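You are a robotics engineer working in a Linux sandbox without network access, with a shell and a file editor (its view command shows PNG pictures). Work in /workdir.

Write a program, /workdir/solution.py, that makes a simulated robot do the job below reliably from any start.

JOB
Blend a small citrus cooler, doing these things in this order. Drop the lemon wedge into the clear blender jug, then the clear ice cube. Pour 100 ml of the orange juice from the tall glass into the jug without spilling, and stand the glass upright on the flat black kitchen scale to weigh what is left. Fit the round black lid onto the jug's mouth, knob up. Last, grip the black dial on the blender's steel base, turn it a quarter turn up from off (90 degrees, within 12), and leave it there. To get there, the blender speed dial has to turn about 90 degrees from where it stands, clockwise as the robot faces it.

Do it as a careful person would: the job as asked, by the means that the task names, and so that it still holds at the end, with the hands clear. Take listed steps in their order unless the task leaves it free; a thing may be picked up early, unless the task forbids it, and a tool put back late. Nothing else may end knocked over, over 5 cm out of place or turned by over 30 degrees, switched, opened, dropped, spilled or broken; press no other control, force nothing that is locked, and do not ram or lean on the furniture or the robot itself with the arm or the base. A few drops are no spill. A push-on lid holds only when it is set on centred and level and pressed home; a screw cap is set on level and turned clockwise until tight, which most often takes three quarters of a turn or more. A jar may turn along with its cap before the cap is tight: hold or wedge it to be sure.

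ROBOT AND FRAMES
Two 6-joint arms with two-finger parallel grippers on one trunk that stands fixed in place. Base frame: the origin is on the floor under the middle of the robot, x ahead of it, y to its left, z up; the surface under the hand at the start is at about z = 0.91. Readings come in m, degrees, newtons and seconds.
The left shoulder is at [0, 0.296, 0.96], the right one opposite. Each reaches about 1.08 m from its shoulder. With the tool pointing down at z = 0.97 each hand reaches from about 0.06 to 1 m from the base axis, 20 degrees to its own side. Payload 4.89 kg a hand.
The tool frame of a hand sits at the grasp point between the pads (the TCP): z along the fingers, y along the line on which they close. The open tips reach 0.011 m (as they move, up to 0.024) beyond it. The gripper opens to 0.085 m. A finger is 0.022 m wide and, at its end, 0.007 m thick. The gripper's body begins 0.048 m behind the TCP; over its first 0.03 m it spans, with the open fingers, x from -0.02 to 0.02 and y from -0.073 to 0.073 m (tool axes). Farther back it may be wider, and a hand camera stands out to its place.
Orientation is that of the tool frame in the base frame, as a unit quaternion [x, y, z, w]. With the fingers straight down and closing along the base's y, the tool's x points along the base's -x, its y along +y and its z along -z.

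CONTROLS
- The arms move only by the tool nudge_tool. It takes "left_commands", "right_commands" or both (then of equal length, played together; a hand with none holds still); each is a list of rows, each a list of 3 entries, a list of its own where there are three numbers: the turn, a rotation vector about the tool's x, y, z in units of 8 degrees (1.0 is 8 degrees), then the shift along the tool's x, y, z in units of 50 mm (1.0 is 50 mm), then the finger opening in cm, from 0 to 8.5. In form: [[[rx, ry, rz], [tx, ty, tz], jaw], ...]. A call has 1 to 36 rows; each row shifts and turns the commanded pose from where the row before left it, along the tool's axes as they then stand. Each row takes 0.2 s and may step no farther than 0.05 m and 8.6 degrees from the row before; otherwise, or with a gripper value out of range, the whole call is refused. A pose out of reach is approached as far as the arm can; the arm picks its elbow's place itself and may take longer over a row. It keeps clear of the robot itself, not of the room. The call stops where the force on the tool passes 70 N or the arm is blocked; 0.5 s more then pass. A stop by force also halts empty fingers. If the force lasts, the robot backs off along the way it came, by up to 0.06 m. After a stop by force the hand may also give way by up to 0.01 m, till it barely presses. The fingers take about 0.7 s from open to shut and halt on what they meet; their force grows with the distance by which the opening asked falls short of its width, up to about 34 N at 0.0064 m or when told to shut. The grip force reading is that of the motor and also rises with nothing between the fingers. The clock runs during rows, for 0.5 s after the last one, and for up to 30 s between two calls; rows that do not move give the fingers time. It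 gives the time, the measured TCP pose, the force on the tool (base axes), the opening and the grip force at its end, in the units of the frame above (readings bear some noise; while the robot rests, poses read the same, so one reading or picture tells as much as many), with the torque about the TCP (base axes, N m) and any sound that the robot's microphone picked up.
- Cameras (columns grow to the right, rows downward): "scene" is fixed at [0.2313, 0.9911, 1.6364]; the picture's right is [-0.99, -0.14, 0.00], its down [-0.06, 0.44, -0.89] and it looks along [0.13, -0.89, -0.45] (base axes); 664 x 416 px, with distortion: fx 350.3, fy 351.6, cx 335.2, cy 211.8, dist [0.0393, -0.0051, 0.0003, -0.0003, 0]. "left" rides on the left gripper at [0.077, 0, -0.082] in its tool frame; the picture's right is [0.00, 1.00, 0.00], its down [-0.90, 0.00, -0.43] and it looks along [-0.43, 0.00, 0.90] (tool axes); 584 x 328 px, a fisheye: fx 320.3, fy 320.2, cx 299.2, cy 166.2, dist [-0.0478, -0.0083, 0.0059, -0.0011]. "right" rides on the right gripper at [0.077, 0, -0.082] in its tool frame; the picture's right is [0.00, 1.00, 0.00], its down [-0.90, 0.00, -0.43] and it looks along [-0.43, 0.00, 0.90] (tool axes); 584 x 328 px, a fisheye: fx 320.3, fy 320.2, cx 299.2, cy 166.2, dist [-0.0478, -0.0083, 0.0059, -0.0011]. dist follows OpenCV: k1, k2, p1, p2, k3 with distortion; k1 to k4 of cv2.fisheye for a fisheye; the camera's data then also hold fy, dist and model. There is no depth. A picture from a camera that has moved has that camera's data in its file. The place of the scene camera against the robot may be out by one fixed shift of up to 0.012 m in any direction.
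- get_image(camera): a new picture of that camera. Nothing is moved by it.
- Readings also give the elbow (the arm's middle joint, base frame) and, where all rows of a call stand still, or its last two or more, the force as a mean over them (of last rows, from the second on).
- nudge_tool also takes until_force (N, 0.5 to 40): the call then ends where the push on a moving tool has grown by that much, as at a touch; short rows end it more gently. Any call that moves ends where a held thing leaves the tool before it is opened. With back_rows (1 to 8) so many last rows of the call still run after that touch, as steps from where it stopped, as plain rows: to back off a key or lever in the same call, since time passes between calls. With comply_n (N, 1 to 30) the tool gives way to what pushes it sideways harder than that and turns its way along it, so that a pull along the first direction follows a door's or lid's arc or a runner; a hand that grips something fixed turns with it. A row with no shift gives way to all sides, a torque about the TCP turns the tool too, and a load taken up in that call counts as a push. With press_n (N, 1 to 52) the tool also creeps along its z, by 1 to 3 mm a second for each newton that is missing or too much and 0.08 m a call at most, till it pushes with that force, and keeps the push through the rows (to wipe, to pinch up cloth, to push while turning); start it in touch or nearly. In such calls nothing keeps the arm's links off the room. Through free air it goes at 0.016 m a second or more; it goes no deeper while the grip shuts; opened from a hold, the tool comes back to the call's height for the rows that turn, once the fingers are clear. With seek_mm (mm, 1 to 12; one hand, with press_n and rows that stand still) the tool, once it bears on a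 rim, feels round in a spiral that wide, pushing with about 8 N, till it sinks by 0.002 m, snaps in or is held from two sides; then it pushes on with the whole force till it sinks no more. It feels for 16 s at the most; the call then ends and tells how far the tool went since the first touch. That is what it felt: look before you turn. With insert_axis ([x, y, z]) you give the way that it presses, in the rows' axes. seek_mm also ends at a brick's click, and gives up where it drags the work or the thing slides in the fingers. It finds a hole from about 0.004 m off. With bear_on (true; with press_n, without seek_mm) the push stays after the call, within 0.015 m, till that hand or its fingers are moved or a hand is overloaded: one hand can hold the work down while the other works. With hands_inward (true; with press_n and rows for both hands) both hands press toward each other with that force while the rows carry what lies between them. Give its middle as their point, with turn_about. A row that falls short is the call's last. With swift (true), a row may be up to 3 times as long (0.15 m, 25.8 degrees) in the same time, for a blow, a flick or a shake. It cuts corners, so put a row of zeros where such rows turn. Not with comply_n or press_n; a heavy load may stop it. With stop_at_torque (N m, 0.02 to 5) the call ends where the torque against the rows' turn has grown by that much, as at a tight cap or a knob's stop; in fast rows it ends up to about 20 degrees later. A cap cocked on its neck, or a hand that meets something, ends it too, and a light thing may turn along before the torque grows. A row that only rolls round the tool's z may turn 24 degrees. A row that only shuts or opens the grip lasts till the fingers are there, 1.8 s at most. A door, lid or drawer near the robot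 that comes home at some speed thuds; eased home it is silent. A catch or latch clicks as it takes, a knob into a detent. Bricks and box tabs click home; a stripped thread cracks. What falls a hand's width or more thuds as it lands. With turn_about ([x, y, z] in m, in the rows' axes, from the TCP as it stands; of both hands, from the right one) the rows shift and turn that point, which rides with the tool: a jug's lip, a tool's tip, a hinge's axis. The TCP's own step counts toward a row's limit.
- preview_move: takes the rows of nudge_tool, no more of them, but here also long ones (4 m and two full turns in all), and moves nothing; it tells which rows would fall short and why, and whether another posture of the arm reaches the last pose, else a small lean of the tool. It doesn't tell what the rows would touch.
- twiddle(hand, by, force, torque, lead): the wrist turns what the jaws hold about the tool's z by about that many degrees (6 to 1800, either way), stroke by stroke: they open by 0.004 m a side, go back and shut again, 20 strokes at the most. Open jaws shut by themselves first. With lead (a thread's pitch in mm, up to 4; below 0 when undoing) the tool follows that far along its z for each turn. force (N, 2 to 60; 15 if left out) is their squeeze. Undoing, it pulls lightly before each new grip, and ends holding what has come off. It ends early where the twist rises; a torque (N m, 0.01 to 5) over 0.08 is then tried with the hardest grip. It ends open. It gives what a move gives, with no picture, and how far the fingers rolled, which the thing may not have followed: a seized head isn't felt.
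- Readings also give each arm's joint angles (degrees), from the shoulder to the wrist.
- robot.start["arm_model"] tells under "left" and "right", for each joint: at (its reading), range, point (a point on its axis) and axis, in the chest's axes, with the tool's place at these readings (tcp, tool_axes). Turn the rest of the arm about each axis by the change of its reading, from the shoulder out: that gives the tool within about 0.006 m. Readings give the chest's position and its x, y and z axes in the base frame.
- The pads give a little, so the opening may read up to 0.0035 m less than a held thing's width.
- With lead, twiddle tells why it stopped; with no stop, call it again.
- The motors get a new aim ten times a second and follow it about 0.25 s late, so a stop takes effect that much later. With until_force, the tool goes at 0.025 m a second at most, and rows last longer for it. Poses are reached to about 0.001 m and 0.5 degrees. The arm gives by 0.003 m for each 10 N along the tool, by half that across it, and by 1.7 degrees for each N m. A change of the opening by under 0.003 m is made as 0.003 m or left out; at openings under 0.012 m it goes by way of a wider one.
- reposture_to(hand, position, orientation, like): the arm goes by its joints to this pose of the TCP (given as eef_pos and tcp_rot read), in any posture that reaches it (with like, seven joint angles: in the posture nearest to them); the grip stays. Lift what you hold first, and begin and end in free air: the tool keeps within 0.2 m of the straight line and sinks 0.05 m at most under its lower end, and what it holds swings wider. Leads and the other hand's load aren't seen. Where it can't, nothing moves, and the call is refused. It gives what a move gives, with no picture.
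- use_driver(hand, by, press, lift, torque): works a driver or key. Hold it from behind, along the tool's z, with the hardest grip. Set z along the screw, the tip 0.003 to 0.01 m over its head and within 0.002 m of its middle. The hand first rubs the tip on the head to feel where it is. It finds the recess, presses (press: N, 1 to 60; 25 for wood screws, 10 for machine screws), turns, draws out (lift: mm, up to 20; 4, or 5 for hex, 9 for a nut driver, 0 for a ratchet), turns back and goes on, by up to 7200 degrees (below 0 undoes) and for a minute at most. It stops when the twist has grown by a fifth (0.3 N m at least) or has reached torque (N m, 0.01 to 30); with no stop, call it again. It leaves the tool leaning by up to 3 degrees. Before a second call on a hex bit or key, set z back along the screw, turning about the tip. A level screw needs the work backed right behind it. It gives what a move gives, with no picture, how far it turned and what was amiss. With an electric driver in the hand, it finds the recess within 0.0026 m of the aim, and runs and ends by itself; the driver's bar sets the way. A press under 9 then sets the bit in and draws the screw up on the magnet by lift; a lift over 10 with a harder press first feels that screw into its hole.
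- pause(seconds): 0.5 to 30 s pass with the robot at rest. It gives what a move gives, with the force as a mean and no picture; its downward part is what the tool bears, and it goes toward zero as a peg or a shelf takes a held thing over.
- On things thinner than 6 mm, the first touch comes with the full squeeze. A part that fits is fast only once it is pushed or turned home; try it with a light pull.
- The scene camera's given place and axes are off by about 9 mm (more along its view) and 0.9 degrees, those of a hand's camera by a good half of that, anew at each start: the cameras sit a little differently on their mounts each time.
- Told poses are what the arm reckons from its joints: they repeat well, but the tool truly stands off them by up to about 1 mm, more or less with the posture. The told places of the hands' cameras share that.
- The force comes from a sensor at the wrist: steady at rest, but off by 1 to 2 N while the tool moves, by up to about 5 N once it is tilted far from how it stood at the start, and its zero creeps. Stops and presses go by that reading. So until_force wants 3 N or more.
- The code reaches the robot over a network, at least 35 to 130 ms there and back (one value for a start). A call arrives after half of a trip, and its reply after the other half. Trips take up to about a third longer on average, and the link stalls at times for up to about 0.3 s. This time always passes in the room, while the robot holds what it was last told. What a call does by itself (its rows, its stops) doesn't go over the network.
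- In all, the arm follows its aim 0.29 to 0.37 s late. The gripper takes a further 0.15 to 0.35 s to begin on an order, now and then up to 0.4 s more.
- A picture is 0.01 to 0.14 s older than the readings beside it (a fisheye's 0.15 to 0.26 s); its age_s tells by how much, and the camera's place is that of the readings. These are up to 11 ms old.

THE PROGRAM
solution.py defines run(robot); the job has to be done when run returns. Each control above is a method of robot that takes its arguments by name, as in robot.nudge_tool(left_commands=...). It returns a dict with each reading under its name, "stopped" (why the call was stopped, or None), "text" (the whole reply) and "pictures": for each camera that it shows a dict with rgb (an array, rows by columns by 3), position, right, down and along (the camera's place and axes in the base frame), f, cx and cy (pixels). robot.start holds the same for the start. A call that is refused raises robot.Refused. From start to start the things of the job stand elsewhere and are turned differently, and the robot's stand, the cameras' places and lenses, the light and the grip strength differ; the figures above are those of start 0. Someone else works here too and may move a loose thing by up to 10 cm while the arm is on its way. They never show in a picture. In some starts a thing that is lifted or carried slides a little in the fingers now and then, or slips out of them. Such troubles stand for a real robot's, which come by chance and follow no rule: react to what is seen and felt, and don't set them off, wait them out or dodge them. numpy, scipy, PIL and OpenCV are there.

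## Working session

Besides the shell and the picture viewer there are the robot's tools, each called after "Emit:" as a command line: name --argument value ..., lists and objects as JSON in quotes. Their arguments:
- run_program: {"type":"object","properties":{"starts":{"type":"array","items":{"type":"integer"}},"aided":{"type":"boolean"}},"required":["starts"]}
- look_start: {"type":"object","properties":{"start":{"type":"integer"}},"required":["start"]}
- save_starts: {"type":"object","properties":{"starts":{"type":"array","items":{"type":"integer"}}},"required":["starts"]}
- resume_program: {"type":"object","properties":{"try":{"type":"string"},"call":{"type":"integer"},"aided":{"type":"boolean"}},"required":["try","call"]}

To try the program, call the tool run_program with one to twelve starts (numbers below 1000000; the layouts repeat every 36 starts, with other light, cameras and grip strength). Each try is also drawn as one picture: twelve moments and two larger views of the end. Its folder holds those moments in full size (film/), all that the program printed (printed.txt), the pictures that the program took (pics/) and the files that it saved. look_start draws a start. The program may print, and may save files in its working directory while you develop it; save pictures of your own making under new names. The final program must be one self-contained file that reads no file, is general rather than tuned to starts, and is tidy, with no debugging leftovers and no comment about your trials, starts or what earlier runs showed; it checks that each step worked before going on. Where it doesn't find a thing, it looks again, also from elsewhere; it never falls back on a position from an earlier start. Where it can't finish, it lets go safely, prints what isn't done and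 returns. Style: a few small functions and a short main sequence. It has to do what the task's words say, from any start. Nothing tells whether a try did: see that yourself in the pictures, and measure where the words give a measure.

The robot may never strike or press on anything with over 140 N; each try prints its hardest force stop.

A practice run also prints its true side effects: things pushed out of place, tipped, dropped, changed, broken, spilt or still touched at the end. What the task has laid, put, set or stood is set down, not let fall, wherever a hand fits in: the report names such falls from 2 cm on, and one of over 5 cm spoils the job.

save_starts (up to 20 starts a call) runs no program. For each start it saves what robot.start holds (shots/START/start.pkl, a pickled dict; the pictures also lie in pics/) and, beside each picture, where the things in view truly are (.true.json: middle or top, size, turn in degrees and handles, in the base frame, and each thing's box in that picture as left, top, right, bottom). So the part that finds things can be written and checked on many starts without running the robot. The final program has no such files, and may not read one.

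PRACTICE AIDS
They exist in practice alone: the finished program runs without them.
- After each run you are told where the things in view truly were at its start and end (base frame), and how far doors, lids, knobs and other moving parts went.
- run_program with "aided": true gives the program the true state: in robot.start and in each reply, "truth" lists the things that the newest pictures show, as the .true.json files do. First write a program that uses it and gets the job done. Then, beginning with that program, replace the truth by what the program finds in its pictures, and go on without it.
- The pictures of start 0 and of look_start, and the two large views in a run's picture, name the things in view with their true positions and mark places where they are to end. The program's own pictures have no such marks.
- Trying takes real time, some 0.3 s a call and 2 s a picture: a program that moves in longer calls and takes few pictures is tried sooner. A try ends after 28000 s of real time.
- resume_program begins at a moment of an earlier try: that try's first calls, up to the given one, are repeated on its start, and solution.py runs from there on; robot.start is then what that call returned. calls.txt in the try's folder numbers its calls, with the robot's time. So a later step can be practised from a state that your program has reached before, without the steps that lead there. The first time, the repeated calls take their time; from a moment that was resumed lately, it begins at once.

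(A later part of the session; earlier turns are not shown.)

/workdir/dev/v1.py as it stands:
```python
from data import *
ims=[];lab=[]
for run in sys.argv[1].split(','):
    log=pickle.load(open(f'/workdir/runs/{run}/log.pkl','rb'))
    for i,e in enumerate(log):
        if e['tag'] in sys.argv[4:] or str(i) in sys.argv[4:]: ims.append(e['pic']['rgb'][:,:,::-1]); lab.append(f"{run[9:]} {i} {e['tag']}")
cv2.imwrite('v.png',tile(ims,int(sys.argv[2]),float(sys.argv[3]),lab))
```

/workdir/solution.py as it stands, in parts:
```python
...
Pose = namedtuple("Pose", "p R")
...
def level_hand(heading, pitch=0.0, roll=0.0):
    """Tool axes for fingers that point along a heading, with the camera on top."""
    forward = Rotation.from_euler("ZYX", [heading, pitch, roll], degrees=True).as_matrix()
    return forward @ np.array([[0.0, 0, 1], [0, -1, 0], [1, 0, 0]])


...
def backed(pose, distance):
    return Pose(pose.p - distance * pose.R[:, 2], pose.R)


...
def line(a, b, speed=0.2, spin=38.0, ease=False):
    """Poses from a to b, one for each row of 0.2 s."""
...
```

Emit:
run_program --starts '[373,19,27,31]' --aided true

```text
start 373: the program ran to its end; ended at 274 s after 148 calls; force stops 3, the hardest at 200 N; side effects: none; picture: runs/013_start373/film.png
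truly, at the start (base frame, m): lemon wedge middle [0.604, -0.015, 0.918]; blender jug middle [0.55, 0.095, 1.163], turned -90.0 degrees; ice cube middle [0.551, 0.315, 0.922], turned -149.0 degrees; tall glass middle [0.49, -0.05, 0.985], turned -90.0 degrees; kitchen scale pan top [0.546, -0.2, 0.928], turned -90.0 degrees; blender lid middle [0.373, 0.356, 0.929], turned -7.0 degrees; blender speed dial middle [0.457, 0.12, 0.995], turned to 0.0 degrees (shut 0.0, open 120.0); kitchen scale middle [0.528, -0.2, 0.919], turned -90.0 degrees; blender cord middle [0.78, 0.02, 0.949]; kitchen scale tare button middle [0.442, -0.255, 0.929], slid to -0.0 (shut 0.0, open 0.002); blender middle [0.55, 0.12, 0.985], turned -90.0 degrees; blender plug middle [0.917, -0.05, 1.08], turned -90.0 degrees
truly, at the end (base frame, m): lemon wedge middle [0.585, 0.096, 1.099]; blender jug middle [0.568, 0.095, 1.163], turned -88.0 degrees; ice cube middle [0.588, 0.146, 1.098], turned -41.0 degrees; tall glass middle [0.551, -0.2, 1.003], turned -115.0 degrees; kitchen scale pan top [0.546, -0.2, 0.928], turned -90.0 degrees; blender lid middle [0.567, 0.12, 1.272], turned -5.0 degrees; blender speed dial middle [0.494, 0.134, 0.995], turned to 90.7 degrees (shut 0.0, open 120.0); blender middle [0.586, 0.121, 0.985], turned -98.0 degrees; kettle switch middle [0.571, 0.483, 0.948], turned to 0.0 degrees (shut 0.0, open 14.0); kitchen scale middle [0.528, -0.2, 0.919], turned -90.0 degrees; blender cord middle [0.803, 0.01, 0.942]; kitchen scale tare button middle [0.442, -0.255, 0.929], slid to -0.0 (shut 0.0, open 0.002); top sink unit drawer middle [0.555, 0.503, 0.787], slid to 0.0 (shut 0.0, open 0.475); kettle middle [0.668, 0.507, 1.024], turned -90.0 degrees; kettle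 base middle [0.668, 0.538, 0.921], turned -90.0 degrees; kettle lid middle [0.669, 0.535, 1.125], turned to -0.0 degrees (shut 0.0, open 82.0)
truly, parts that move: blender speed dial turns from 0 (shut) to 120 (open) degrees: 0 at the start, 0 to 90.9 on the way, 90.7 at the end; kitchen scale tare button slides from 0 (shut) to 2 (open) mm: -0 at the start, -0 to -0 on the way, -0 at the end; kettle lid turns from 0 (shut) to 82 (open) degrees: -0 at the start, -0 to -0 on the way, -0 at the end; blender drive turns from 0 (shut) to 180 (open) degrees: 0 at the start, 0 to 0 on the way, 0 at the end; kettle switch turns from 0 (shut) to 14 (open) degrees: 0 at the start, 0 to 0 on the way, 0 at the end; top sink unit drawer slides from 0 (shut) to 475 (open) mm: 0 at the start, 0 to 0 on the way, 0 at the end; second sink unit drawer slides from 0 (shut) to 475 (open) mm: 0 at the start, 0 to 0 on the way, 0 at the end
Trouble: the ice has been moved.
100 ml of juice are in the jug.
Trouble: the right hand did not get where it was sent (None).
Trouble: the right hand did not get where it was sent (stopped in row 2 (right hand): the force on the tool passed its limit at 70 N (the readings are from after the stop); the commanded pose is now the measured one).
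Trouble: the right hand did not get where it was sent (stopped in row 2 (right hand): the arm was blocked (hand on something outside); the commanded pose is now the measured one).
Trouble: the right hand did not get where it was sent (None).
Not done: turn the dial.

start 19: the program ran to its end; ended at 290 s after 162 calls; force stops 0; side effects: none; picture: runs/013_start19/film.png
truly, at the start (base frame, m): lemon wedge middle [0.436, 0.034, 0.918]; blender jug middle [0.6, 0.045, 1.163], turned -90.0 degrees; ice cube middle [0.624, 0.183, 0.922], turned -174.0 degrees; tall glass middle [0.569, -0.106, 0.985], turned -99.0 degrees; kitchen scale pan top [0.596, -0.25, 0.928], turned -90.0 degrees; blender lid middle [0.485, 0.327, 0.929], turned 7.0 degrees; blender speed dial middle [0.507, 0.07, 0.995], turned to 0.0 degrees (shut 0.0, open 120.0); kitchen scale tare button middle [0.492, -0.305, 0.929], slid to -0.0 (shut 0.0, open 0.002); kitchen scale middle [0.578, -0.25, 0.919], turned -90.0 degrees
truly, at the end (base frame, m): lemon wedge middle [0.619, 0.053, 1.097]; blender jug middle [0.6, 0.045, 1.163], turned -90.0 degrees; ice cube middle [0.592, 0.104, 1.099], turned -69.0 degrees; tall glass middle [0.596, -0.252, 1.003], turned -124.0 degrees; kitchen scale pan top [0.596, -0.25, 0.928], turned -90.0 degrees; blender lid middle [0.598, 0.071, 1.272], turned 6.0 degrees; blender speed dial middle [0.508, 0.072, 0.995], turned to 89.8 degrees (shut 0.0, open 120.0); kitchen scale tare button middle [0.492, -0.305, 0.929], slid to -0.0 (shut 0.0, open 0.002); kitchen scale middle [0.578, -0.25, 0.919], turned -90.0 degrees
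truly, parts that move: blender speed dial turns from 0 (shut) to 120 (open) degrees: 0 at the start, 0 to 100.2 on the way, 89.8 at the end; kitchen scale tare button slides from 0 (shut) to 2 (open) mm: -0 at the start, -0 to -0 on the way, -0 at the end; blender drive turns from 0 (shut) to 180 (open) degrees: 0 at the start, 0 to 0 on the way, 0 at the end; kettle switch turns from 0 (shut) to 14 (open) degrees: 0 at the start, 0 to 0 on the way, 0 at the end; kettle lid turns from 0 (shut) to 82 (open) degrees: -0 at the start, -0 to -0 on the way, -0 at the end; top sink unit drawer slides from 0 (shut) to 475 (open) mm: 0 at the start, 0 to 0 on the way, 0 at the end; second sink unit drawer slides from 0 (shut) to 475 (open) mm: 0 at the start, 0 to 0 on the way, 0 at the end
Trouble: there is no clear way for the right hand.
99 ml of juice are in the jug.
The job is done.

start 27: the program ran to its end; ended at 235 s after 133 calls; force stops 0; side effects: none; picture: runs/013_start27/film.png
truly, at the start (base frame, m): lemon wedge middle [0.406, 0.007, 0.918]; blender jug middle [0.6, 0.045, 1.163], turned -90.0 degrees; ice cube middle [0.486, 0.001, 0.922], turned -175.0 degrees; tall glass middle [0.456, -0.085, 0.985], turned 56.0 degrees; kitchen scale pan top [0.596, -0.25, 0.928], turned -90.0 degrees; blender lid middle [0.458, 0.32, 0.929], turned -21.0 degrees; blender speed dial middle [0.507, 0.07, 0.995], turned to 0.0 degrees (shut 0.0, open 120.0); kitchen scale tare button middle [0.492, -0.305, 0.929], slid to -0.0 (shut 0.0, open 0.002); kitchen scale middle [0.578, -0.25, 0.919], turned -90.0 degrees
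truly, at the end (base frame, m): lemon wedge middle [0.613, 0.051, 1.098]; blender jug middle [0.6, 0.045, 1.163], turned -90.0 degrees; ice cube middle [0.607, 0.104, 1.099], turned 168.0 degrees; tall glass middle [0.598, -0.252, 1.003], turned 31.0 degrees; kitchen scale pan top [0.596, -0.25, 0.928], turned -90.0 degrees; blender lid middle [0.6, 0.072, 1.272], turned -21.0 degrees; blender speed dial middle [0.507, 0.07, 0.995], turned to 94.4 degrees (shut 0.0, open 120.0); kitchen scale tare button middle [0.492, -0.305, 0.929], slid to -0.0 (shut 0.0, open 0.002); kitchen scale middle [0.578, -0.25, 0.919], turned -90.0 degrees
truly, parts that move: blender speed dial turns from 0 (shut) to 120 (open) degrees: 0 at the start, 0 to 94.4 on the way, 94.4 at the end; kitchen scale tare button slides from 0 (shut) to 2 (open) mm: -0 at the start, -0 to -0 on the way, -0 at the end; blender drive turns from 0 (shut) to 180 (open) degrees: 0 at the start, 0 to 0 on the way, 0 at the end; kettle switch turns from 0 (shut) to 14 (open) degrees: 0 at the start, 0 to 0 on the way, 0 at the end; top sink unit drawer slides from 0 (shut) to 475 (open) mm: 0 at the start, 0 to 0 on the way, 0 at the end; kettle lid turns from 0 (shut) to 82 (open) degrees: -0 at the start, -0 to -0 on the way, -0 at the end; second sink unit drawer slides from 0 (shut) to 475 (open) mm: 0 at the start, 0 to 0 on the way, 0 at the end
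98 ml of juice are in the jug.
The job is done.

start 31: the program ran to its end; ended at 241 s after 132 calls; force stops 0; side effects: none; picture: runs/013_start31/film.png
truly, at the start (base frame, m): lemon wedge middle [0.419, -0.288, 0.918]; blender jug middle [0.65, 0.045, 1.163], turned -90.0 degrees; ice cube middle [0.423, -0.057, 0.922], turned -40.0 degrees; tall glass middle [0.499, -0.065, 0.985], turned -33.0 degrees; kitchen scale pan top [0.646, -0.25, 0.928], turned -90.0 degrees; blender lid middle [0.551, 0.386, 0.929], turned 6.0 degrees; blender speed dial middle [0.557, 0.07, 0.995], turned to 0.0 degrees (shut 0.0, open 120.0); kitchen scale tare button middle [0.542, -0.305, 0.929], slid to -0.0 (shut 0.0, open 0.002); kitchen scale middle [0.628, -0.25, 0.919], turned -90.0 degrees
truly, at the end (base frame, m): lemon wedge middle [0.669, 0.092, 1.096]; blender jug middle [0.65, 0.045, 1.163], turned -90.0 degrees; ice cube middle [0.616, 0.068, 1.098], turned 95.0 degrees; tall glass middle [0.646, -0.25, 1.003], turned -58.0 degrees; kitchen scale pan top [0.646, -0.25, 0.928], turned -90.0 degrees; blender lid middle [0.65, 0.071, 1.272], turned 5.0 degrees; blender speed dial middle [0.558, 0.071, 0.995], turned to 95.6 degrees (shut 0.0, open 120.0); kitchen scale tare button middle [0.542, -0.305, 0.929], slid to -0.0 (shut 0.0, open 0.002)
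truly, parts that move: blender speed dial turns from 0 (shut) to 120 (open) degrees: 0 at the start, 0 to 95.6 on the way, 95.6 at the end; kitchen scale tare button slides from 0 (shut) to 2 (open) mm: -0 at the start, -0 to -0 on the way, -0 at the end; bottle cooler door turns from 0 (shut) to 112 (open) degrees: 0 at the start, 0 to 0 on the way, 0 at the end; kettle switch turns from 0 (shut) to 14 (open) degrees: 0 at the start, 0 to 0 on the way, 0 at the end; kettle lid turns from 0 (shut) to 82 (open) degrees: -0 at the start, -0 to -0 on the way, -0 at the end; top sink unit drawer slides from 0 (shut) to 475 (open) mm: 0 at the start, 0 to 0 on the way, 0 at the end; second sink unit drawer slides from 0 (shut) to 475 (open) mm: 0 at the start, 0 to 0 on the way, 0 at the end
96 ml of juice are in the jug.
The job is done.
```

```bash
cd /workdir; cat runs/013_start373/dev.txt | cut -c1-330 | grep -v "fit_scale\|juice_in_glass"
```

```text
0 0 pic 0 right 
0 0 pic 1 left 
0 0    fit_blender 2 [0.5519 0.1195] 0.52 
0 0    fit_lid 2 [0.3728 0.3558] 0.91 err [-0.2 -0.2]
0 0    fit_juice 2 [ 0.4902 -0.0487  0.0868] 0.6 err [0.2 1.3]
6 21  > right {} [0.2901, -0.1495, 1.3395] 0.0852 [0.2, 0.3, -0.4] []
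8 22 pic 2 left survey
10 24 pic 3 right survey
10 24    fit_blender 4 [0.5514 0.1189] 0.54 
10 24    fit_lid 4 [0.3728 0.3553] 0.94 err [-0.2 -0.7]
10 24    fit_juice 4 [ 0.4906 -0.0516  0.0805] 0.63 err [ 0.6 -1.6]
10 24    fit_lemon 4 [  0.6042  -0.0148 269.563 ] 0.75 err [0.2 0.2]
10 24    fit_ice 4 [ 0.5499  0.3152 73.5   ] 0.25 err [-1.1  0.2]
10 24    plan_pinch 0.01 right [ 0.6042 -0.0173  0.9372] [ 0.    0.21 -0.98] [-0.01 -0.98 -0.21] 0.056
13 35 pic 4 right drop_in_jug/inspect
13 35    fit_lemon 1 [  0.6042  -0.0141 268.451 ] 1.0 err [0.2 0.9]
13 35    plan_pinch 0.0105 right [ 0.6041 -0.0166  0.9372] [ 0.01  0.21 -0.98] [-0.03 -0.98 -0.21] 0.056
14 37  > right {} [0.5349, -0.0724, 1.1316] 0.0564 [-0.5, -0.1, 0.1] []
17 42 pic 5 right drop_in_jug/has_moved
17 42    fit_lemon 1 [  0.6029  -0.0083 270.1639] 0.75 err [-1.1  6.7]
19 46  > right {'until_force': 5} [0.6039, -0.0165, 0.9379] 0.0559 [0.5, -0.6, 0.2] []
20 48  > right {} [0.6038, -0.0165, 0.9387] 0.0175 [0.6, -0.2, 2.1] []
24 60  > right {} [0.5515, 0.119, 1.3006] 0.0499 [0.2, -0.1, -0.5] ['heard: thud']
26 63  > right {} [0.5514, 0.1189, 1.3493] 0.0848 [-0.1, -0.7, -0.4] []
28 67  > right {} [0.29, -0.1495, 1.3398] 0.0848 [-0.1, -0.4, 0.2] []
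30 68 pic 6 left drop_in_jug/overlook
32 69 pic 7 right drop_in_jug/overlook
32 69    fit_lid 2 [0.3728 0.3556] 0.93 err [-0.2 -0.4]
32 69    fit_juice 2 [ 0.4901 -0.0516  0.0813] 0.68 err [ 0.1 -1.6]
32 69    fit_lemon 2 None 0.0 
32 69    plan_pinch 0.0431 left [0.5499 0.3152 0.9354] [-0. -0. -1.] [-0.96  0.28 -0.  ] 0.056
35 75 pic 8 left drop_in_jug/inspect
35 75    fit_ice 1 [ 0.5496  0.3144 28.5   ] 0.73 err [-1.4 -0.6]
35 75    plan_pinch 0.0469 left [0.5496 0.3144 0.9354] [ 0.  0. -1.] [-0.88 -0.48 -0.  ] 0.056
36 78  > left {} [0.5264, 0.3248, 1.0306] 0.0564 [-0.1, 0.2, 0.1] []
39 81 pic 9 left drop_in_jug/has_moved
39 81    fit_ice 1 [ 0.4469  0.3299 51.    ] 0.37 err [-104.1   14.9]
39 81 PRINT Trouble: the ice has been moved.
40 83  > left {} [0.5499, 0.3146, 1.0254] 0.0852 [-0.6, -0.2, 0.2] []
43 87 pic 10 left overlook
45 88 pic 11 right overlook
45 88    fit_lid 2 [0.3734 0.3566] 0.94 err [0.4 0.6]
45 88    fit_juice 2 [ 0.4911 -0.0511  0.0808] 0.68 err [ 1.1 -1.1]
45 88    fit_ice 2 [ 0.5514  0.3154 39.    ] 0.26 err [0.4 0.4]
45 88    plan_pinch 0.0393 left [0.5514 0.3154 0.9354] [ 0.  0. -1.] [-0.78 -0.63 -0.  ] 0.056
48 95 pic 12 left drop_in_jug/inspect
48 95    fit_ice 1 [  0.5514   0.3149 -49.5   ] 0.74 err [ 0.4 -0.1]
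48 95    plan_pinch 0.0368 left [0.5514 0.3149 0.9354] [ 0.  0. -1.] [-0.76 -0.65 -0.  ] 0.056
49 97  > left {} [0.5271, 0.3247, 1.0307] 0.0564 [-0.2, 0.6, 0.4] []
52 100 pic 13 left drop_in_jug/has_moved
52 100    fit_ice 1 [0.4564 0.3139 3.    ] 0.17 err [-94.6  -1.1]
54 104  > left {'until_force': 5} [0.5515, 0.3153, 0.9354] 0.0564 [0.2, 0.2, -0.1] []
55 106  > left {} [0.5515, 0.3153, 0.9354] 0.0248 [0.4, 0.2, 0.1] []
59 118  > left {} [0.5517, 0.1182, 1.2987] 0.0504 [0.1, 0.7, 0.7] ['heard: thud']
61 121  > left {} [0.5515, 0.1192, 1.3504] 0.0852 [0.0, 0.7, 0.5] []
63 124  > left {} [0.3205, 0.3609, 1.3401] 0.0852 [0.3, 0.7, 0.7] []
65 125 pic 14 left drop_in_jug/overlook
67 126 pic 15 right drop_in_jug/overlook
67 126    fit_lid 2 [0.373  0.3564] 0.93 err [0.  0.4]
67 126    fit_juice 2 [ 0.4906 -0.0513  0.081 ] 0.68 err [ 0.6 -1.3]
67 126    fit_ice 2 [ 0.3444 -0.3776 45.    ] 0.09 err [-230.6 -520.6]
69 128 pic 16 left take_glass/overlook
71 130 pic 17 right take_glass/overlook
71 130    fit_lid 2 [0.373  0.3564] 0.93 err [0.  0.4]
71 130    fit_juice 2 [ 0.4906 -0.0513  0.081 ] 0.68 err [ 0.6 -1.3]
76 140 pic 18 right take_glass
76 140    fit_juice 1 [ 0.4874 -0.0503  0.0808] 0.64 err [-2.6 -0.3]
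79 142 pic 19 right take_glass
79 142    fit_juice 1 [ 0.4879 -0.0506  0.0803] 0.57 err [-2.1 -0.6]
81 147  > right {'until_force': 4} [0.4885, -0.0503, 0.9803] 0.0848 [-0.4, -1.4, -0.8] []
82 149  > right {} [0.4884, -0.0504, 0.9803] 0.0619 [-0.7, -1.6, -0.4] []
87 160 pic 20 right depth_in_hand
87 160    fit_depth  0.08040000000000004 0.63 
93 179 pic 21 right depth_in_hand
93 179    fit_depth  0.04280000000000002 0.62 
96 185 pic 22 right stand_on_scale/has_moved
98 193  > right {'until_force': 4} [0.5488, -0.2003, 0.9986] 0.0619 [-0.8, -1.4, -3.4] ["stopped in row 19 (right hand): the force on the tool changed by as much as was asked; the commanded pose now lies on the row's li"]
99 195  > right {} [0.5488, -0.2003, 0.9988] 0.0852 [-0.5, -1.5, 0.4] []
102 202 pic 23 right stand_on_scale
102 202    fit_juice 1 [ 0.5479 -0.2033  0.042 ] 0.53 err [-3.1 -3.3]
102 202 PRINT 100 ml of juice are in the jug.
104 205  > right {} [0.3297, -0.1697, 1.2499] 0.0852 [-0.2, -1.7, -0.1] []
106 206 pic 24 left fit_lid_on_jug/overlook
108 207 pic 25 right fit_lid_on_jug/overlook
108 207    fit_lid 2 [0.3726 0.3568] 0.9 err [-0.4  0.8]
111 211 pic 26 left fit_lid_on_jug
111 211    fit_blender 1 [0.5497 0.1197] 0.52 
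114 214 pic 27 left fit_lid_on_jug/inspect
114 214    fit_lid 1 [0.3724 0.3562] 0.9 err [-0.6  0.2]
115 216  > left {} [0.3475, 0.3647, 1.0308] 0.0751 [0.5, -0.1, 0.4] []
118 218 pic 28 left fit_lid_on_jug/has_moved
118 218    fit_lid 1 [0.3726 0.3562] 0.9 err [-0.4  0.2]
119 221  > left {'until_force': 5} [0.3726, 0.3565, 0.9561] 0.0751 [0.0, 1.1, 0.8] []
120 223  > left {} [0.3727, 0.3567, 0.9581] 0.0508 [-0.8, 1.0, 6.7] []
122 226  > left {} [0.3724, 0.3567, 1.0379] 0.0508 [0.2, 0.8, -0.7] []
124 227 pic 29 left fit_lid_on_jug/lid_in_hand
124 227    fit_lid 1 [0.3733 0.3564] 0.83 err [0.3 0.4]
126 237  > left {'until_force': 8} [0.5493, 0.1199, 1.3006] 0.0508 [-0.3, 1.2, 2.3] ["stopped in row 19 (left hand): the force on the tool changed by as much as was asked; the commanded pose now lies on the row's lin"]
127 240  > left {'press_n': 25} [0.5489, 0.12, 1.3006] 0.0508 [3.4, 0.4, 23.2] []
128 242  > left {} [0.5489, 0.1199, 1.3006] 0.0748 [-0.1, 1.2, 0.7] []
130 244  > left {} [0.5334, 0.1245, 1.3585] 0.0748 [0.2, 1.1, 0.6] []
131 246  > left {} [0.5334, 0.1246, 1.3586] 0.0848 [0.2, 0.9, 0.2] []
135 252 pic 30 right turn_dial
135 252    fit_blender 1 [0.5504 0.1199] 0.7 
135 252    fit_pointer  0.0 0.9 
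136 254  > right {} [0.3687, 0.1187, 0.9994] 0.0464 [0.2, -1.7, -0.4] []
138 258  > right {'until_force': 4} [0.4532, 0.1201, 0.995] 0.0464 [-1.9, -1.3, -0.1] ["stopped in row 13 (right hand): the force on the tool changed by as much as was asked; the commanded pose now lies on the row's li"]
139 259  > right {} [0.4478, 0.1199, 0.995] 0.0464 [0.2, -1.4, -0.4] []
140 260  > right {} [0.4477, 0.1196, 0.995] 0.034 [0.3, -2.1, -0.4] []
141 265  > right {} [0.4464, 0.1195, 0.9955] 0.034 [-7.9, -4.1, -0.5] ['heard: click']
142 266  > right {} [0.4463, 0.1196, 0.9955] 0.0499 [0.0, -1.4, -0.4] []
143 268  > right {} [0.4252, 0.1202, 0.9962] 0.0504 [0.3, -1.5, -0.4] ["right hand out of reach, approached as far as the arm can: row 2 (row 2: the arm would meet the robot's body; short by 0.009 m and"]
143 268 PRINT Trouble: the right hand did not get where it was sent (None).
144 270  > right {} [0.5036, 0.1927, 0.9672] 0.0804 [-2.4, 6.5, 15.5] ['stops so far: 1, the hardest at 200 N', 'stopped in row 1 (right hand): the force on the tool passed its limit at 200 N (the readings are from after the stop); the command']
145 271  > right {} [0.4957, 0.1782, 0.9716] 0.084 [-2.6, -17.0, -4.8] ['stops so far: 2, the hardest at 200 N', 'stopped in row 2 (right hand): the force on the tool passed its limit at 70 N (the readings are from after the stop); the commande']
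145 271 PRINT Trouble: the right hand did not get where it was sent (stopped in row 2 (right hand): the force on the tool passed its limit at 70 N (the readings are from after the stop); the commanded pose is now the measured one).
146 272  > right {} [0.4846, 0.1801, 0.9718] 0.0823 [0.9, -43.0, -30.8] ["right hand out of reach, approached as far as the arm can: row 2 (row 2: the arm would meet the robot's body; short by 0.031 m and", 'stops so far: 3, the hardest at 200 N', 'stopped in row 2 (right hand): the arm was blocked (hand on something outside); t
146 272 PRINT Trouble: the right hand did not get where it was sent (stopped in row 2 (right hand): the arm was blocked (hand on something outside); the commanded pose is now the measured one).
147 273  > right {} [0.4625, 0.1822, 0.9727] 0.0833 [18.4, 3.2, -30.3] ["right hand out of reach, approached as far as the arm can: row 2 (row 2: the arm would meet the robot's body; short by 0.034 m and", 'stops so far: 3, the hardest at 200 N']
147 273 PRINT Trouble: the right hand did not get where it was sent (None).
148 274  > right {} [0.4598, 0.1456, 0.9766] 0.074 [53.4, -22.8, -27.8] ['right hand out of reach, approached as far as the arm can: row 1 (row 1: the arm would meet the other arm; short by 0.023 m and 0.', 'stops so far: 4, the hardest at 200 N', 'stopped in row 1 (right hand): the force on the tool passed its limit at 184 N (t
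148 274 PRINT Not done: turn the dial.
148 274 end
```

```bash
cd /workdir && for s in 19 27 31; do echo == $s; grep -n "PRINT\|fit_depth\|fit_pointer" runs/013_start$s/dev.txt | cut -c1-200; sed -n '/turn_dial/,$p' runs/013_start$s/dev.txt | cut -c1-200; done
```

```text
== 19
37:33 61 PRINT Trouble: there is no clear way for the right hand.
79:85 152    fit_depth  0.08120000000000004 0.58 
82:91 171    fit_depth  0.04340000000000002 0.62 
92:101 192 PRINT 99 ml of juice are in the jug.
115:133 243    fit_pointer  0.0 0.89 
128:148 269    fit_pointer  100.0 0.89 
138:161 287    fit_pointer  91.25 0.89 
139:162 290 PRINT The job is done.
133 243 pic 32 right turn_dial
133 243    fit_blender 1 [0.6024 0.0704] 0.63 
133 243    fit_pointer  0.0 0.89 
134 245  > right {} [0.4177, 0.0698, 1.0] 0.0464 [2.2, -3.7, 2.4] []
136 249  > right {'until_force': 4} [0.5028, 0.0706, 0.9949] 0.0464 [0.9, -3.4, 2.5] ["stopped in row 13 (right hand): the force on the tool changed by as much as was asked; the commanded pose now lie
137 250  > right {} [0.4983, 0.0702, 0.9954] 0.0464 [2.1, -3.7, 2.6] []
138 252  > right {} [0.4982, 0.0701, 0.9953] 0.034 [2.5, -4.1, 2.2] []
139 256  > right {} [0.4963, 0.0683, 0.9959] 0.0336 [-0.9, -9.5, 6.6] ['heard: click']
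140 257  > right {} [0.4964, 0.0698, 0.9959] 0.0333 [-6.0, -11.3, 8.0] []
141 259  > right {} [0.4964, 0.0698, 0.9959] 0.05 [2.3, -3.1, 2.4] []
143 262  > right {} [0.416, 0.0702, 1.0011] 0.05 [3.1, -3.1, 2.5] []
145 266  > right {} [0.416, 0.0702, 1.001] 0.0851 [1.9, -3.8, 2.6] []
146 268  > right {} [0.4221, 0.0703, 1.0001] 0.0851 [1.5, -3.5, 2.7] []
148 269 pic 33 right turn_dial
148 269    fit_blender 1 [0.6026 0.0721] 0.57 
148 269    fit_pointer  100.0 0.89 
149 270  > right {} [0.422, 0.0703, 1.0001] 0.046 [1.5, -3.4, 2.7] []
151 275  > right {'until_force': 4} [0.5027, 0.0723, 0.9951] 0.046 [1.9, -2.9, 3.4] ["stopped in row 12 (right hand): the force on the tool changed by as much as was asked; the commanded pose now lies
152 276  > right {} [0.4979, 0.0721, 0.996] 0.046 [2.5, -3.2, 3.0] []
153 278  > right {} [0.4976, 0.0717, 0.9957] 0.0333 [1.4, -6.2, 3.1] []
155 281  > right {} [0.4978, 0.0719, 0.9958] 0.05 [2.4, -2.9, 2.6] []
158 285  > right {} [0.4181, 0.0716, 1.001] 0.0851 [2.0, -2.6, 2.8] []
159 286  > right {} [0.422, 0.0726, 0.9995] 0.0847 [1.6, -3.4, 2.4] []
161 287 pic 34 right turn_dial
161 287    fit_blender 1 [0.6026 0.0719] 0.6 
161 287    fit_pointer  91.25 0.89 
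162 290 PRINT The job is done.
162 290 end
== 27
64:69 119    fit_depth  0.08100000000000004 0.62 
67:75 138    fit_depth  0.04260000000000002 0.6 
77:85 158 PRINT 98 ml of juice are in the jug.
99:116 206    fit_pointer  0.0 0.85 
111:130 230    fit_pointer  96.25 0.83 
114:133 235 PRINT The job is done.
116 206 pic 26 right turn_dial
116 206    fit_blender 1 [0.602  0.0715] 0.63 
116 206    fit_pointer  0.0 0.85 
117 208  > right {} [0.4193, 0.0701, 1.0] 0.0464 [-2.0, 0.7, 0.5] []
119 212  > right {'until_force': 4} [0.5029, 0.0712, 0.995] 0.0464 [-3.2, 1.3, 0.0] ["stopped in row 12 (right hand): the force on the tool changed by as much as was asked; the commanded pose now lies
120 213  > right {} [0.4979, 0.0718, 0.9952] 0.0464 [-1.1, 0.5, 0.1] []
121 215  > right {} [0.4978, 0.0715, 0.9952] 0.034 [-1.8, -0.6, 0.1] []
122 220  > right {} [0.4961, 0.071, 0.9958] 0.0336 [-7.1, -3.0, 1.4] ['heard: click']
123 221  > right {} [0.4961, 0.0709, 0.9958] 0.0504 [-1.5, 0.6, 0.1] []
125 224  > right {} [0.4158, 0.0709, 1.0008] 0.0504 [-1.6, 0.6, 0.1] []
127 228  > right {} [0.4158, 0.0709, 1.0009] 0.0852 [-1.9, 0.5, -0.4] []
128 229  > right {} [0.4215, 0.0713, 0.9999] 0.0852 [-1.8, 0.9, 0.0] []
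130 230 pic 27 right turn_dial
130 230    fit_blender 1 [0.602  0.0719] 0.64 
130 230    fit_pointer  96.25 0.83 
131 231  > left {} [0.3199, 0.3599, 1.3396] 0.0848 [1.1, -0.3, 0.2] []
133 235  > right {} [0.3299, -0.1697, 1.2506] 0.0852 [-2.3, 0.5, 0.0] []
133 235 PRINT The job is done.
133 235 end
== 31
66:70 121    fit_depth  0.08040000000000004 0.63 
69:76 140    fit_depth  0.04320000000000002 0.58 
80:87 161 PRINT 96 ml of juice are in the jug.
103:119 215    fit_pointer  0.0 0.81 
113:131 238    fit_pointer  95.0 0.8 
114:132 241 PRINT The job is done.
119 215 pic 26 right turn_dial
119 215    fit_blender 1 [0.6508 0.0696] 0.64 
119 215    fit_pointer  0.0 0.81 
120 216  > right {} [0.4672, 0.0693, 0.9999] 0.0461 [-2.5, 1.3, -0.7] []
122 221  > right {'until_force': 4} [0.5526, 0.07, 0.9948] 0.0461 [-3.2, 0.7, -0.7] ["stopped in row 13 (right hand): the force on the tool changed by as much as was asked; the commanded pose now lies
123 222  > right {} [0.5482, 0.0701, 0.9949] 0.0461 [-2.1, 1.0, -1.2] []
124 224  > right {} [0.548, 0.0698, 0.9948] 0.0341 [-2.4, -1.8, -1.0] []
125 228  > right {} [0.5464, 0.0688, 0.9949] 0.0336 [-8.3, -1.7, -1.2] ['heard: click']
126 230  > right {} [0.5463, 0.0688, 0.9949] 0.0499 [-2.2, 1.5, -0.9] []
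129 237  > right {} [0.4684, 0.0697, 0.9998] 0.0852 [-2.7, 1.6, -1.4] []
131 238 pic 27 right turn_dial
131 238    fit_blender 1 [0.6508 0.0706] 0.64 
131 238    fit_pointer  95.0 0.8 
132 241 PRINT The job is done.
132 241 end
```

View /workdir/runs/013_start373/film.png

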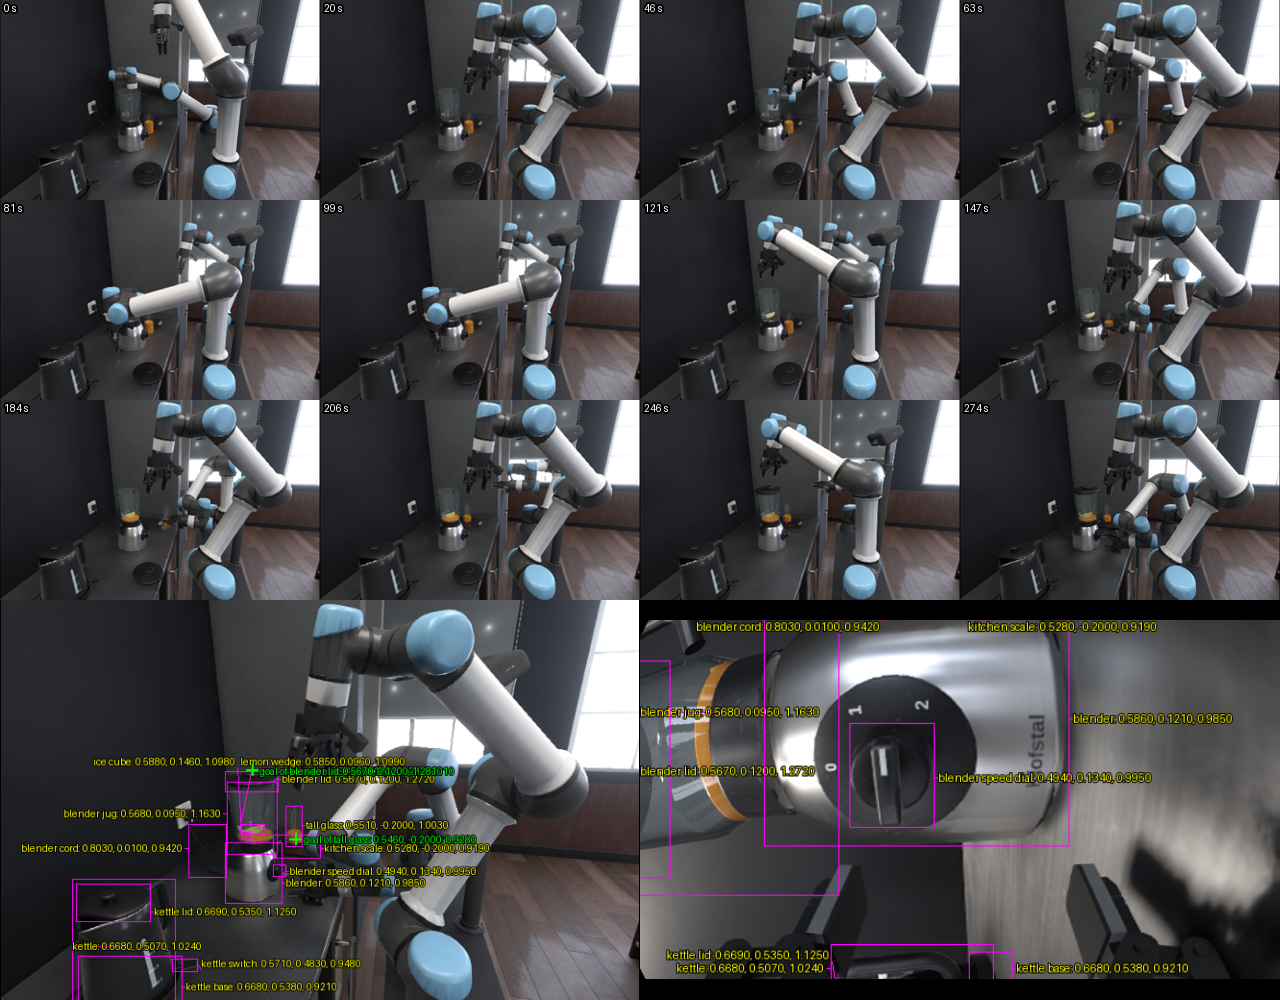

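```bash
cd /workdir && cat > dev/r1.py <<'EOF'

def run(robot):
    import pickle
    st=dict(robot.start); print(st['text']); print(st.keys())
    p=np.array(st['right_eef_pos']); R=Rotation.from_quat(st['right_tcp_rot']).as_matrix()
    def prev(name,poses):
        rows,last=[],Pose(p,R)
        for pose in poses:
            turn = Rotation.from_matrix(last.R.T @ pose.R).as_rotvec(degrees=True); shift = last.R.T @ (pose.p - last.p)
            rows.append([(turn / 8).tolist(), (shift / 0.05).tolist(), 5]); last=pose
        print('==',name,'\n',robot.preview_move(right_commands=rows)['text'])
    P=Pose(p,R)
    prev('back',line(P,backed(P,0.08),speed=0.1))
    for h in (0,15,30):
      for roll in (0,30,60,90):
        prev(f'h{h} roll{roll}',[Pose(p-[d,0,0],level_hand(h,3.4,roll)) for d in (0,0.01,0.02,0.03,0.05,0.08)])
EOF
cat src/*.py dev/r1.py > solution.py
```

```text
(no output)
```

Emit:
resume_program --try "013_start373" --call 142

```text
start 373: the program ran to its end; ended at 267 s after 13 calls; force stops 0; side effects: none; picture: runs/014_start373/film.png
truly, at the start (base frame, m): lemon wedge middle [0.604, -0.015, 0.918]; blender jug middle [0.55, 0.095, 1.163], turned -90.0 degrees; ice cube middle [0.551, 0.315, 0.922], turned -149.0 degrees; tall glass middle [0.49, -0.05, 0.985], turned -90.0 degrees; kitchen scale pan top [0.546, -0.2, 0.928], turned -90.0 degrees; blender lid middle [0.373, 0.356, 0.929], turned -7.0 degrees; blender speed dial middle [0.457, 0.12, 0.995], turned to 0.0 degrees (shut 0.0, open 120.0); kitchen scale middle [0.528, -0.2, 0.919], turned -90.0 degrees; blender cord middle [0.78, 0.02, 0.949]; kitchen scale tare button middle [0.442, -0.255, 0.929], slid to -0.0 (shut 0.0, open 0.002);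 blender middle [0.55, 0.12, 0.985], turned -90.0 degrees; blender plug middle [0.917, -0.05, 1.08], turned -90.0 degrees
truly, at the end (base frame, m): lemon wedge middle [0.566, 0.096, 1.1]; blender jug middle [0.55, 0.095, 1.163], turned -90.0 degrees; ice cube middle [0.574, 0.143, 1.099], turned -47.0 degrees; tall glass middle [0.551, -0.2, 1.003], turned -115.0 degrees; kitchen scale pan top [0.546, -0.2, 0.928], turned -90.0 degrees; blender lid middle [0.549, 0.12, 1.272], turned -7.0 degrees; blender speed dial middle [0.457, 0.12, 0.995], turned to 90.9 degrees (shut 0.0, open 120.0); blender middle [0.55, 0.12, 0.985], turned -90.0 degrees; kitchen scale middle [0.528, -0.2, 0.919], turned -90.0 degrees; blender cord middle [0.78, 0.02, 0.949]; kitchen scale tare button middle [0.442, -0.255, 0.929], slid to -0.0 (shut 0.0, open 0.002); kettle switch middle [0.571, 0.483, 0.948], turned to 0.0 degrees (shut 0.0, open 14.0); kettle lid middle [0.669, 0.535, 1.125], turned to -0.0 degrees (shut 0.0, open 82.0); top sink unit drawer middle [0.555, 0.503, 0.787], slid to 0.0 (shut 0.0, open 0.475)
truly, parts that move: blender speed dial turns from 0 (shut) to 120 (open) degrees: 0 at the start, 0 to 90.9 on the way, 90.9 at the end; kitchen scale tare button slides from 0 (shut) to 2 (open) mm: -0 at the start, -0 to -0 on the way, -0 at the end; kettle lid turns from 0 (shut) to 82 (open) degrees: -0 at the start, -0 to -0 on the way, -0 at the end; kettle switch turns from 0 (shut) to 14 (open) degrees: 0 at the start, 0 to 0 on the way, 0 at the end; top sink unit drawer slides from 0 (shut) to 475 (open) mm: 0 at the start, 0 to 0 on the way, 0 at the end; second sink unit drawer slides from 0 (shut) to 475 (open) mm: 0 at the start, 0 to 0 on the way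, 0 at the end
t: 266.4
left_eef_pos: [0.3203, 0.3596, 1.3408]
left_tcp_rot: [0.214, 0.971, -0.019, 0.103]
left_wrist_force: [0.0, 0.9, 0.4]
left_mean force: [0.02, 0.89, 0.52]
left_ft_torque: [-0.12, -0.04, 0.03]
left_finger_gap: 0.0848
left_grasp_force: 0.0
left_joint angles: [-27.2, -33.0, 0.0, 83.8, 58.5, 80.8, -51.5]
left_elbow: [-0.142, 0.3078, 1.3169]
right_eef_pos: [0.4466, 0.1196, 0.9954]
right_tcp_rot: [-0.516, 0.517, -0.484, 0.483]
right_wrist_force: [0.0, -1.4, -0.4]
right_mean force: [-0.18, -1.33, -0.58]
right_ft_torque: [-0.06, 0.01, 0.21]
right_finger_gap: 0.0499
right_grasp_force: 0.0
right_joint angles: [61.1, 32.0, 0.0, 90.3, 24.6, -151.0, 96.9]
right_elbow: [0.163, -0.2191, 1.3202]
right joints allow a turn about the tool's z of: [80.0, -270.0]
chest position: [-0.0002, -0.0002, 0.96]
chest axes: [[1.0, 0.0, 0.0], [0.0, 1.0, 0.0], [0.0, 0.0, 1.0]]
dict_keys(['stopped', 'text', 't', 'left_eef_pos', 'left_tcp_rot', 'left_wrist_force', 'left_mean force', 'left_ft_torque', 'left_finger_gap', 'left_grasp_force', 'left_joint angles', 'left_elbow', 'right_eef_pos', 'right_tcp_rot', 'right_wrist_force', 'right_mean force', 'right_ft_torque', 'right_finger_gap', 'right_grasp_force', 'right_joint angles', 'right_elbow', "right joints allow a turn about the tool's z of", 'chest position', 'chest axes', 'pictures', 'arm_model'])
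== back 
 right hand would fall short: row 2, 3, 4, 5 (row 2: the arm would meet the robot's body; short by 0.009 m and 0.0 degrees; another posture of the arm reaches the last pose)
== h0 roll0 
 every row is in reach
== h0 roll30 
 every row is in reach
== h0 roll60 
 every row is in reach
== h0 roll90 
 right hand would fall short: row 4, 5, 6 (row 4: the arm would meet the robot's body; short by 0.005 m and 0.0 degrees; another posture of the arm reaches the last pose)
== h15 roll0 
 every row is in reach
== h15 roll30 
 every row is in reach
== h15 roll60 
 every row is in reach
== h15 roll90 
 every row is in reach
== h30 roll0 
 every row is in reach
== h30 roll30 
 every row is in reach
== h30 roll60 
 every row is in reach
== h30 roll90 
 every row is in reach
```

```bash
cd /workdir && sed -n 1,50p runs/013_start19/dev.txt | cut -c1-200 | grep -v "fit_scale\|fit_lid\|fit_juice"; cd dev; python3 v1.py 013_start373 3 0.9 5 8 9 12 13 22 23 20 21
```

```text
0 0 pic 0 right 
0 0 pic 1 left 
0 0    fit_blender 2 [0.5998 0.0681] 0.54 
4 9 pic 2 left survey
6 10 pic 3 right survey
6 10    fit_blender 4 [0.5994 0.0679] 0.56 
6 10    fit_lemon 4 [ 0.4335  0.0326 28.3482] 0.75 err [-2.5 -1.4]
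6 10    fit_ice 4 [ 0.3891 -0.4386 19.5   ] 0.21 err [-234.9 -621.6]
6 10    plan_pinch 0.0326 right [0.4335 0.0326 0.9354] [ 0.  0. -1.] [-0.88 -0.47 -0.  ] 0.056
9 22 pic 4 right drop_in_jug/inspect
9 22    fit_lemon 1 [ 0.4351  0.0335 25.6956] 1.0 err [-0.9 -0.5]
9 22    plan_pinch 0.031 right [0.4351 0.0335 0.9354] [ 0.  0. -1.] [-0.9  -0.43 -0.  ] 0.056
10 24  > right {} [0.4106, 0.0422, 1.0305] 0.056 [0.5, 0.2, 0.5] []
13 28 pic 5 right drop_in_jug/has_moved
13 28    fit_lemon 1 [ 0.4354  0.0332 26.4487] 1.0 err [-0.6 -0.8]
15 32  > right {'until_force': 5} [0.4352, 0.0337, 0.935] 0.056 [0.2, -0.1, 0.0] []
16 34  > right {} [0.4352, 0.0337, 0.9352] 0.0203 [0.3, -0.3, 1.3] []
20 43  > right {} [0.5997, 0.0677, 1.2993] 0.0503 [0.6, -1.0, 1.0] ['heard: thud']
22 46  > right {} [0.5993, 0.0679, 1.3503] 0.0851 [1.4, -1.0, 1.3] []
25 50 pic 6 left drop_in_jug/overlook
27 51 pic 7 right drop_in_jug/overlook
27 51    fit_lemon 2 None 0.0 
27 51    plan_pinch -0.0065 right [ 0.3882 -0.4316  0.9374] [ 0.08 -0.58 -0.81] [-0.11  0.8  -0.59] 0.056
30 58 pic 8 right drop_in_jug/inspect
30 58    fit_ice 1 [ 0.3841 -0.4253 12.    ] 0.12 err [-239.9 -608.3]
33 61 pic 9 right drop_in_jug/inspect
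33 61    fit_ice 1 [ 0.3906 -0.4401 10.5   ] 0.14 err [-233.4 -623.1]
33 61 PRINT Trouble: there is no clear way for the right hand.
36 70 pic 10 left overlook
38 71 pic 11 right overlook
38 71    fit_ice 4 [ 0.3859 -0.4181 12.    ] 0.12 err [-238.1 -601.1]
41 77 pic 12 left find
41 77    fit_ice 5 [ 0.6251  0.1834 -1.5   ] 0.17 err [1.1 0.4]
44 81 pic 13 left find
44 81    fit_ice 6 [ 0.6274  0.1837 -3.    ] 0.28 err [3.4 0.7]
44 81    plan_pinch 0.0191 left [0.6276 0.1886 0.9378] [-0.02 -0.41 -0.91] [ 0.05  0.91 -0.41] 0.056
47 86 pic 14 left drop_in_jug/inspect
47 86    fit_ice 1 [  0.6226   0.1817 -15.    ] 0.46 err [-1.4 -1.3]
```

View /workdir/dev/v.png

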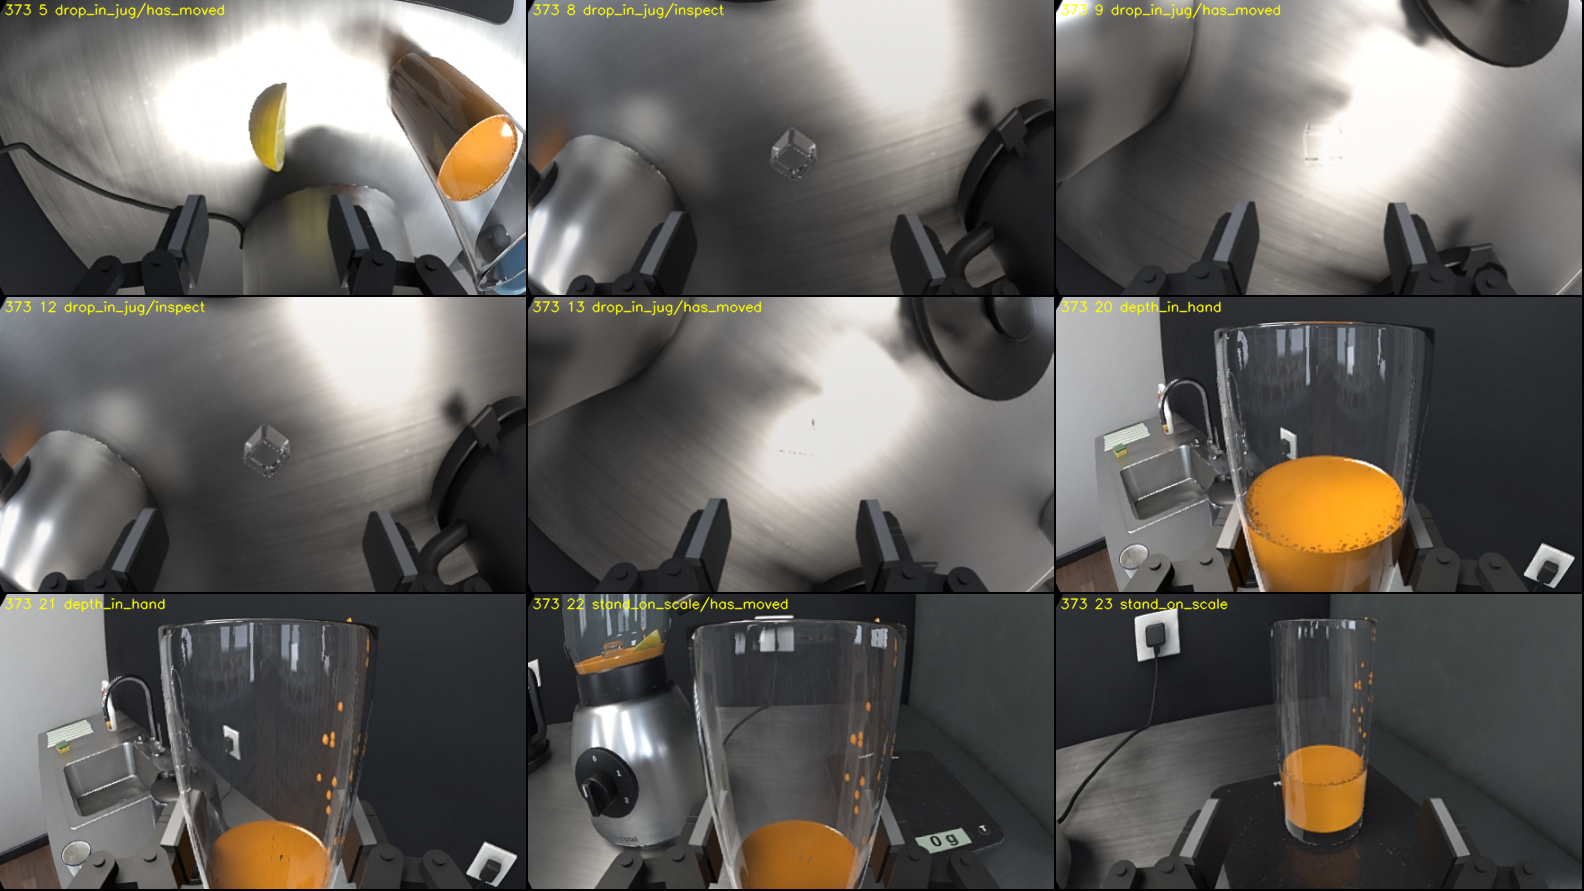

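```bash
cd /workdir/dev; grep -h "pic " ../runs/013_start27/dev.txt | tail -9; python3 v1.py 013_start373,013_start19,013_start27,013_start31 4 0.68 fit_lid_on_jug/overlook
```

```text
85 158 pic 19 right stand_on_scale
88 161 pic 20 left fit_lid_on_jug/overlook
90 162 pic 21 right fit_lid_on_jug/overlook
93 166 pic 22 left fit_lid_on_jug
96 170 pic 23 left fit_lid_on_jug/inspect
100 173 pic 24 left fit_lid_on_jug/has_moved
105 181 pic 25 left fit_lid_on_jug/lid_in_hand
116 206 pic 26 right turn_dial
130 230 pic 27 right turn_dial
```

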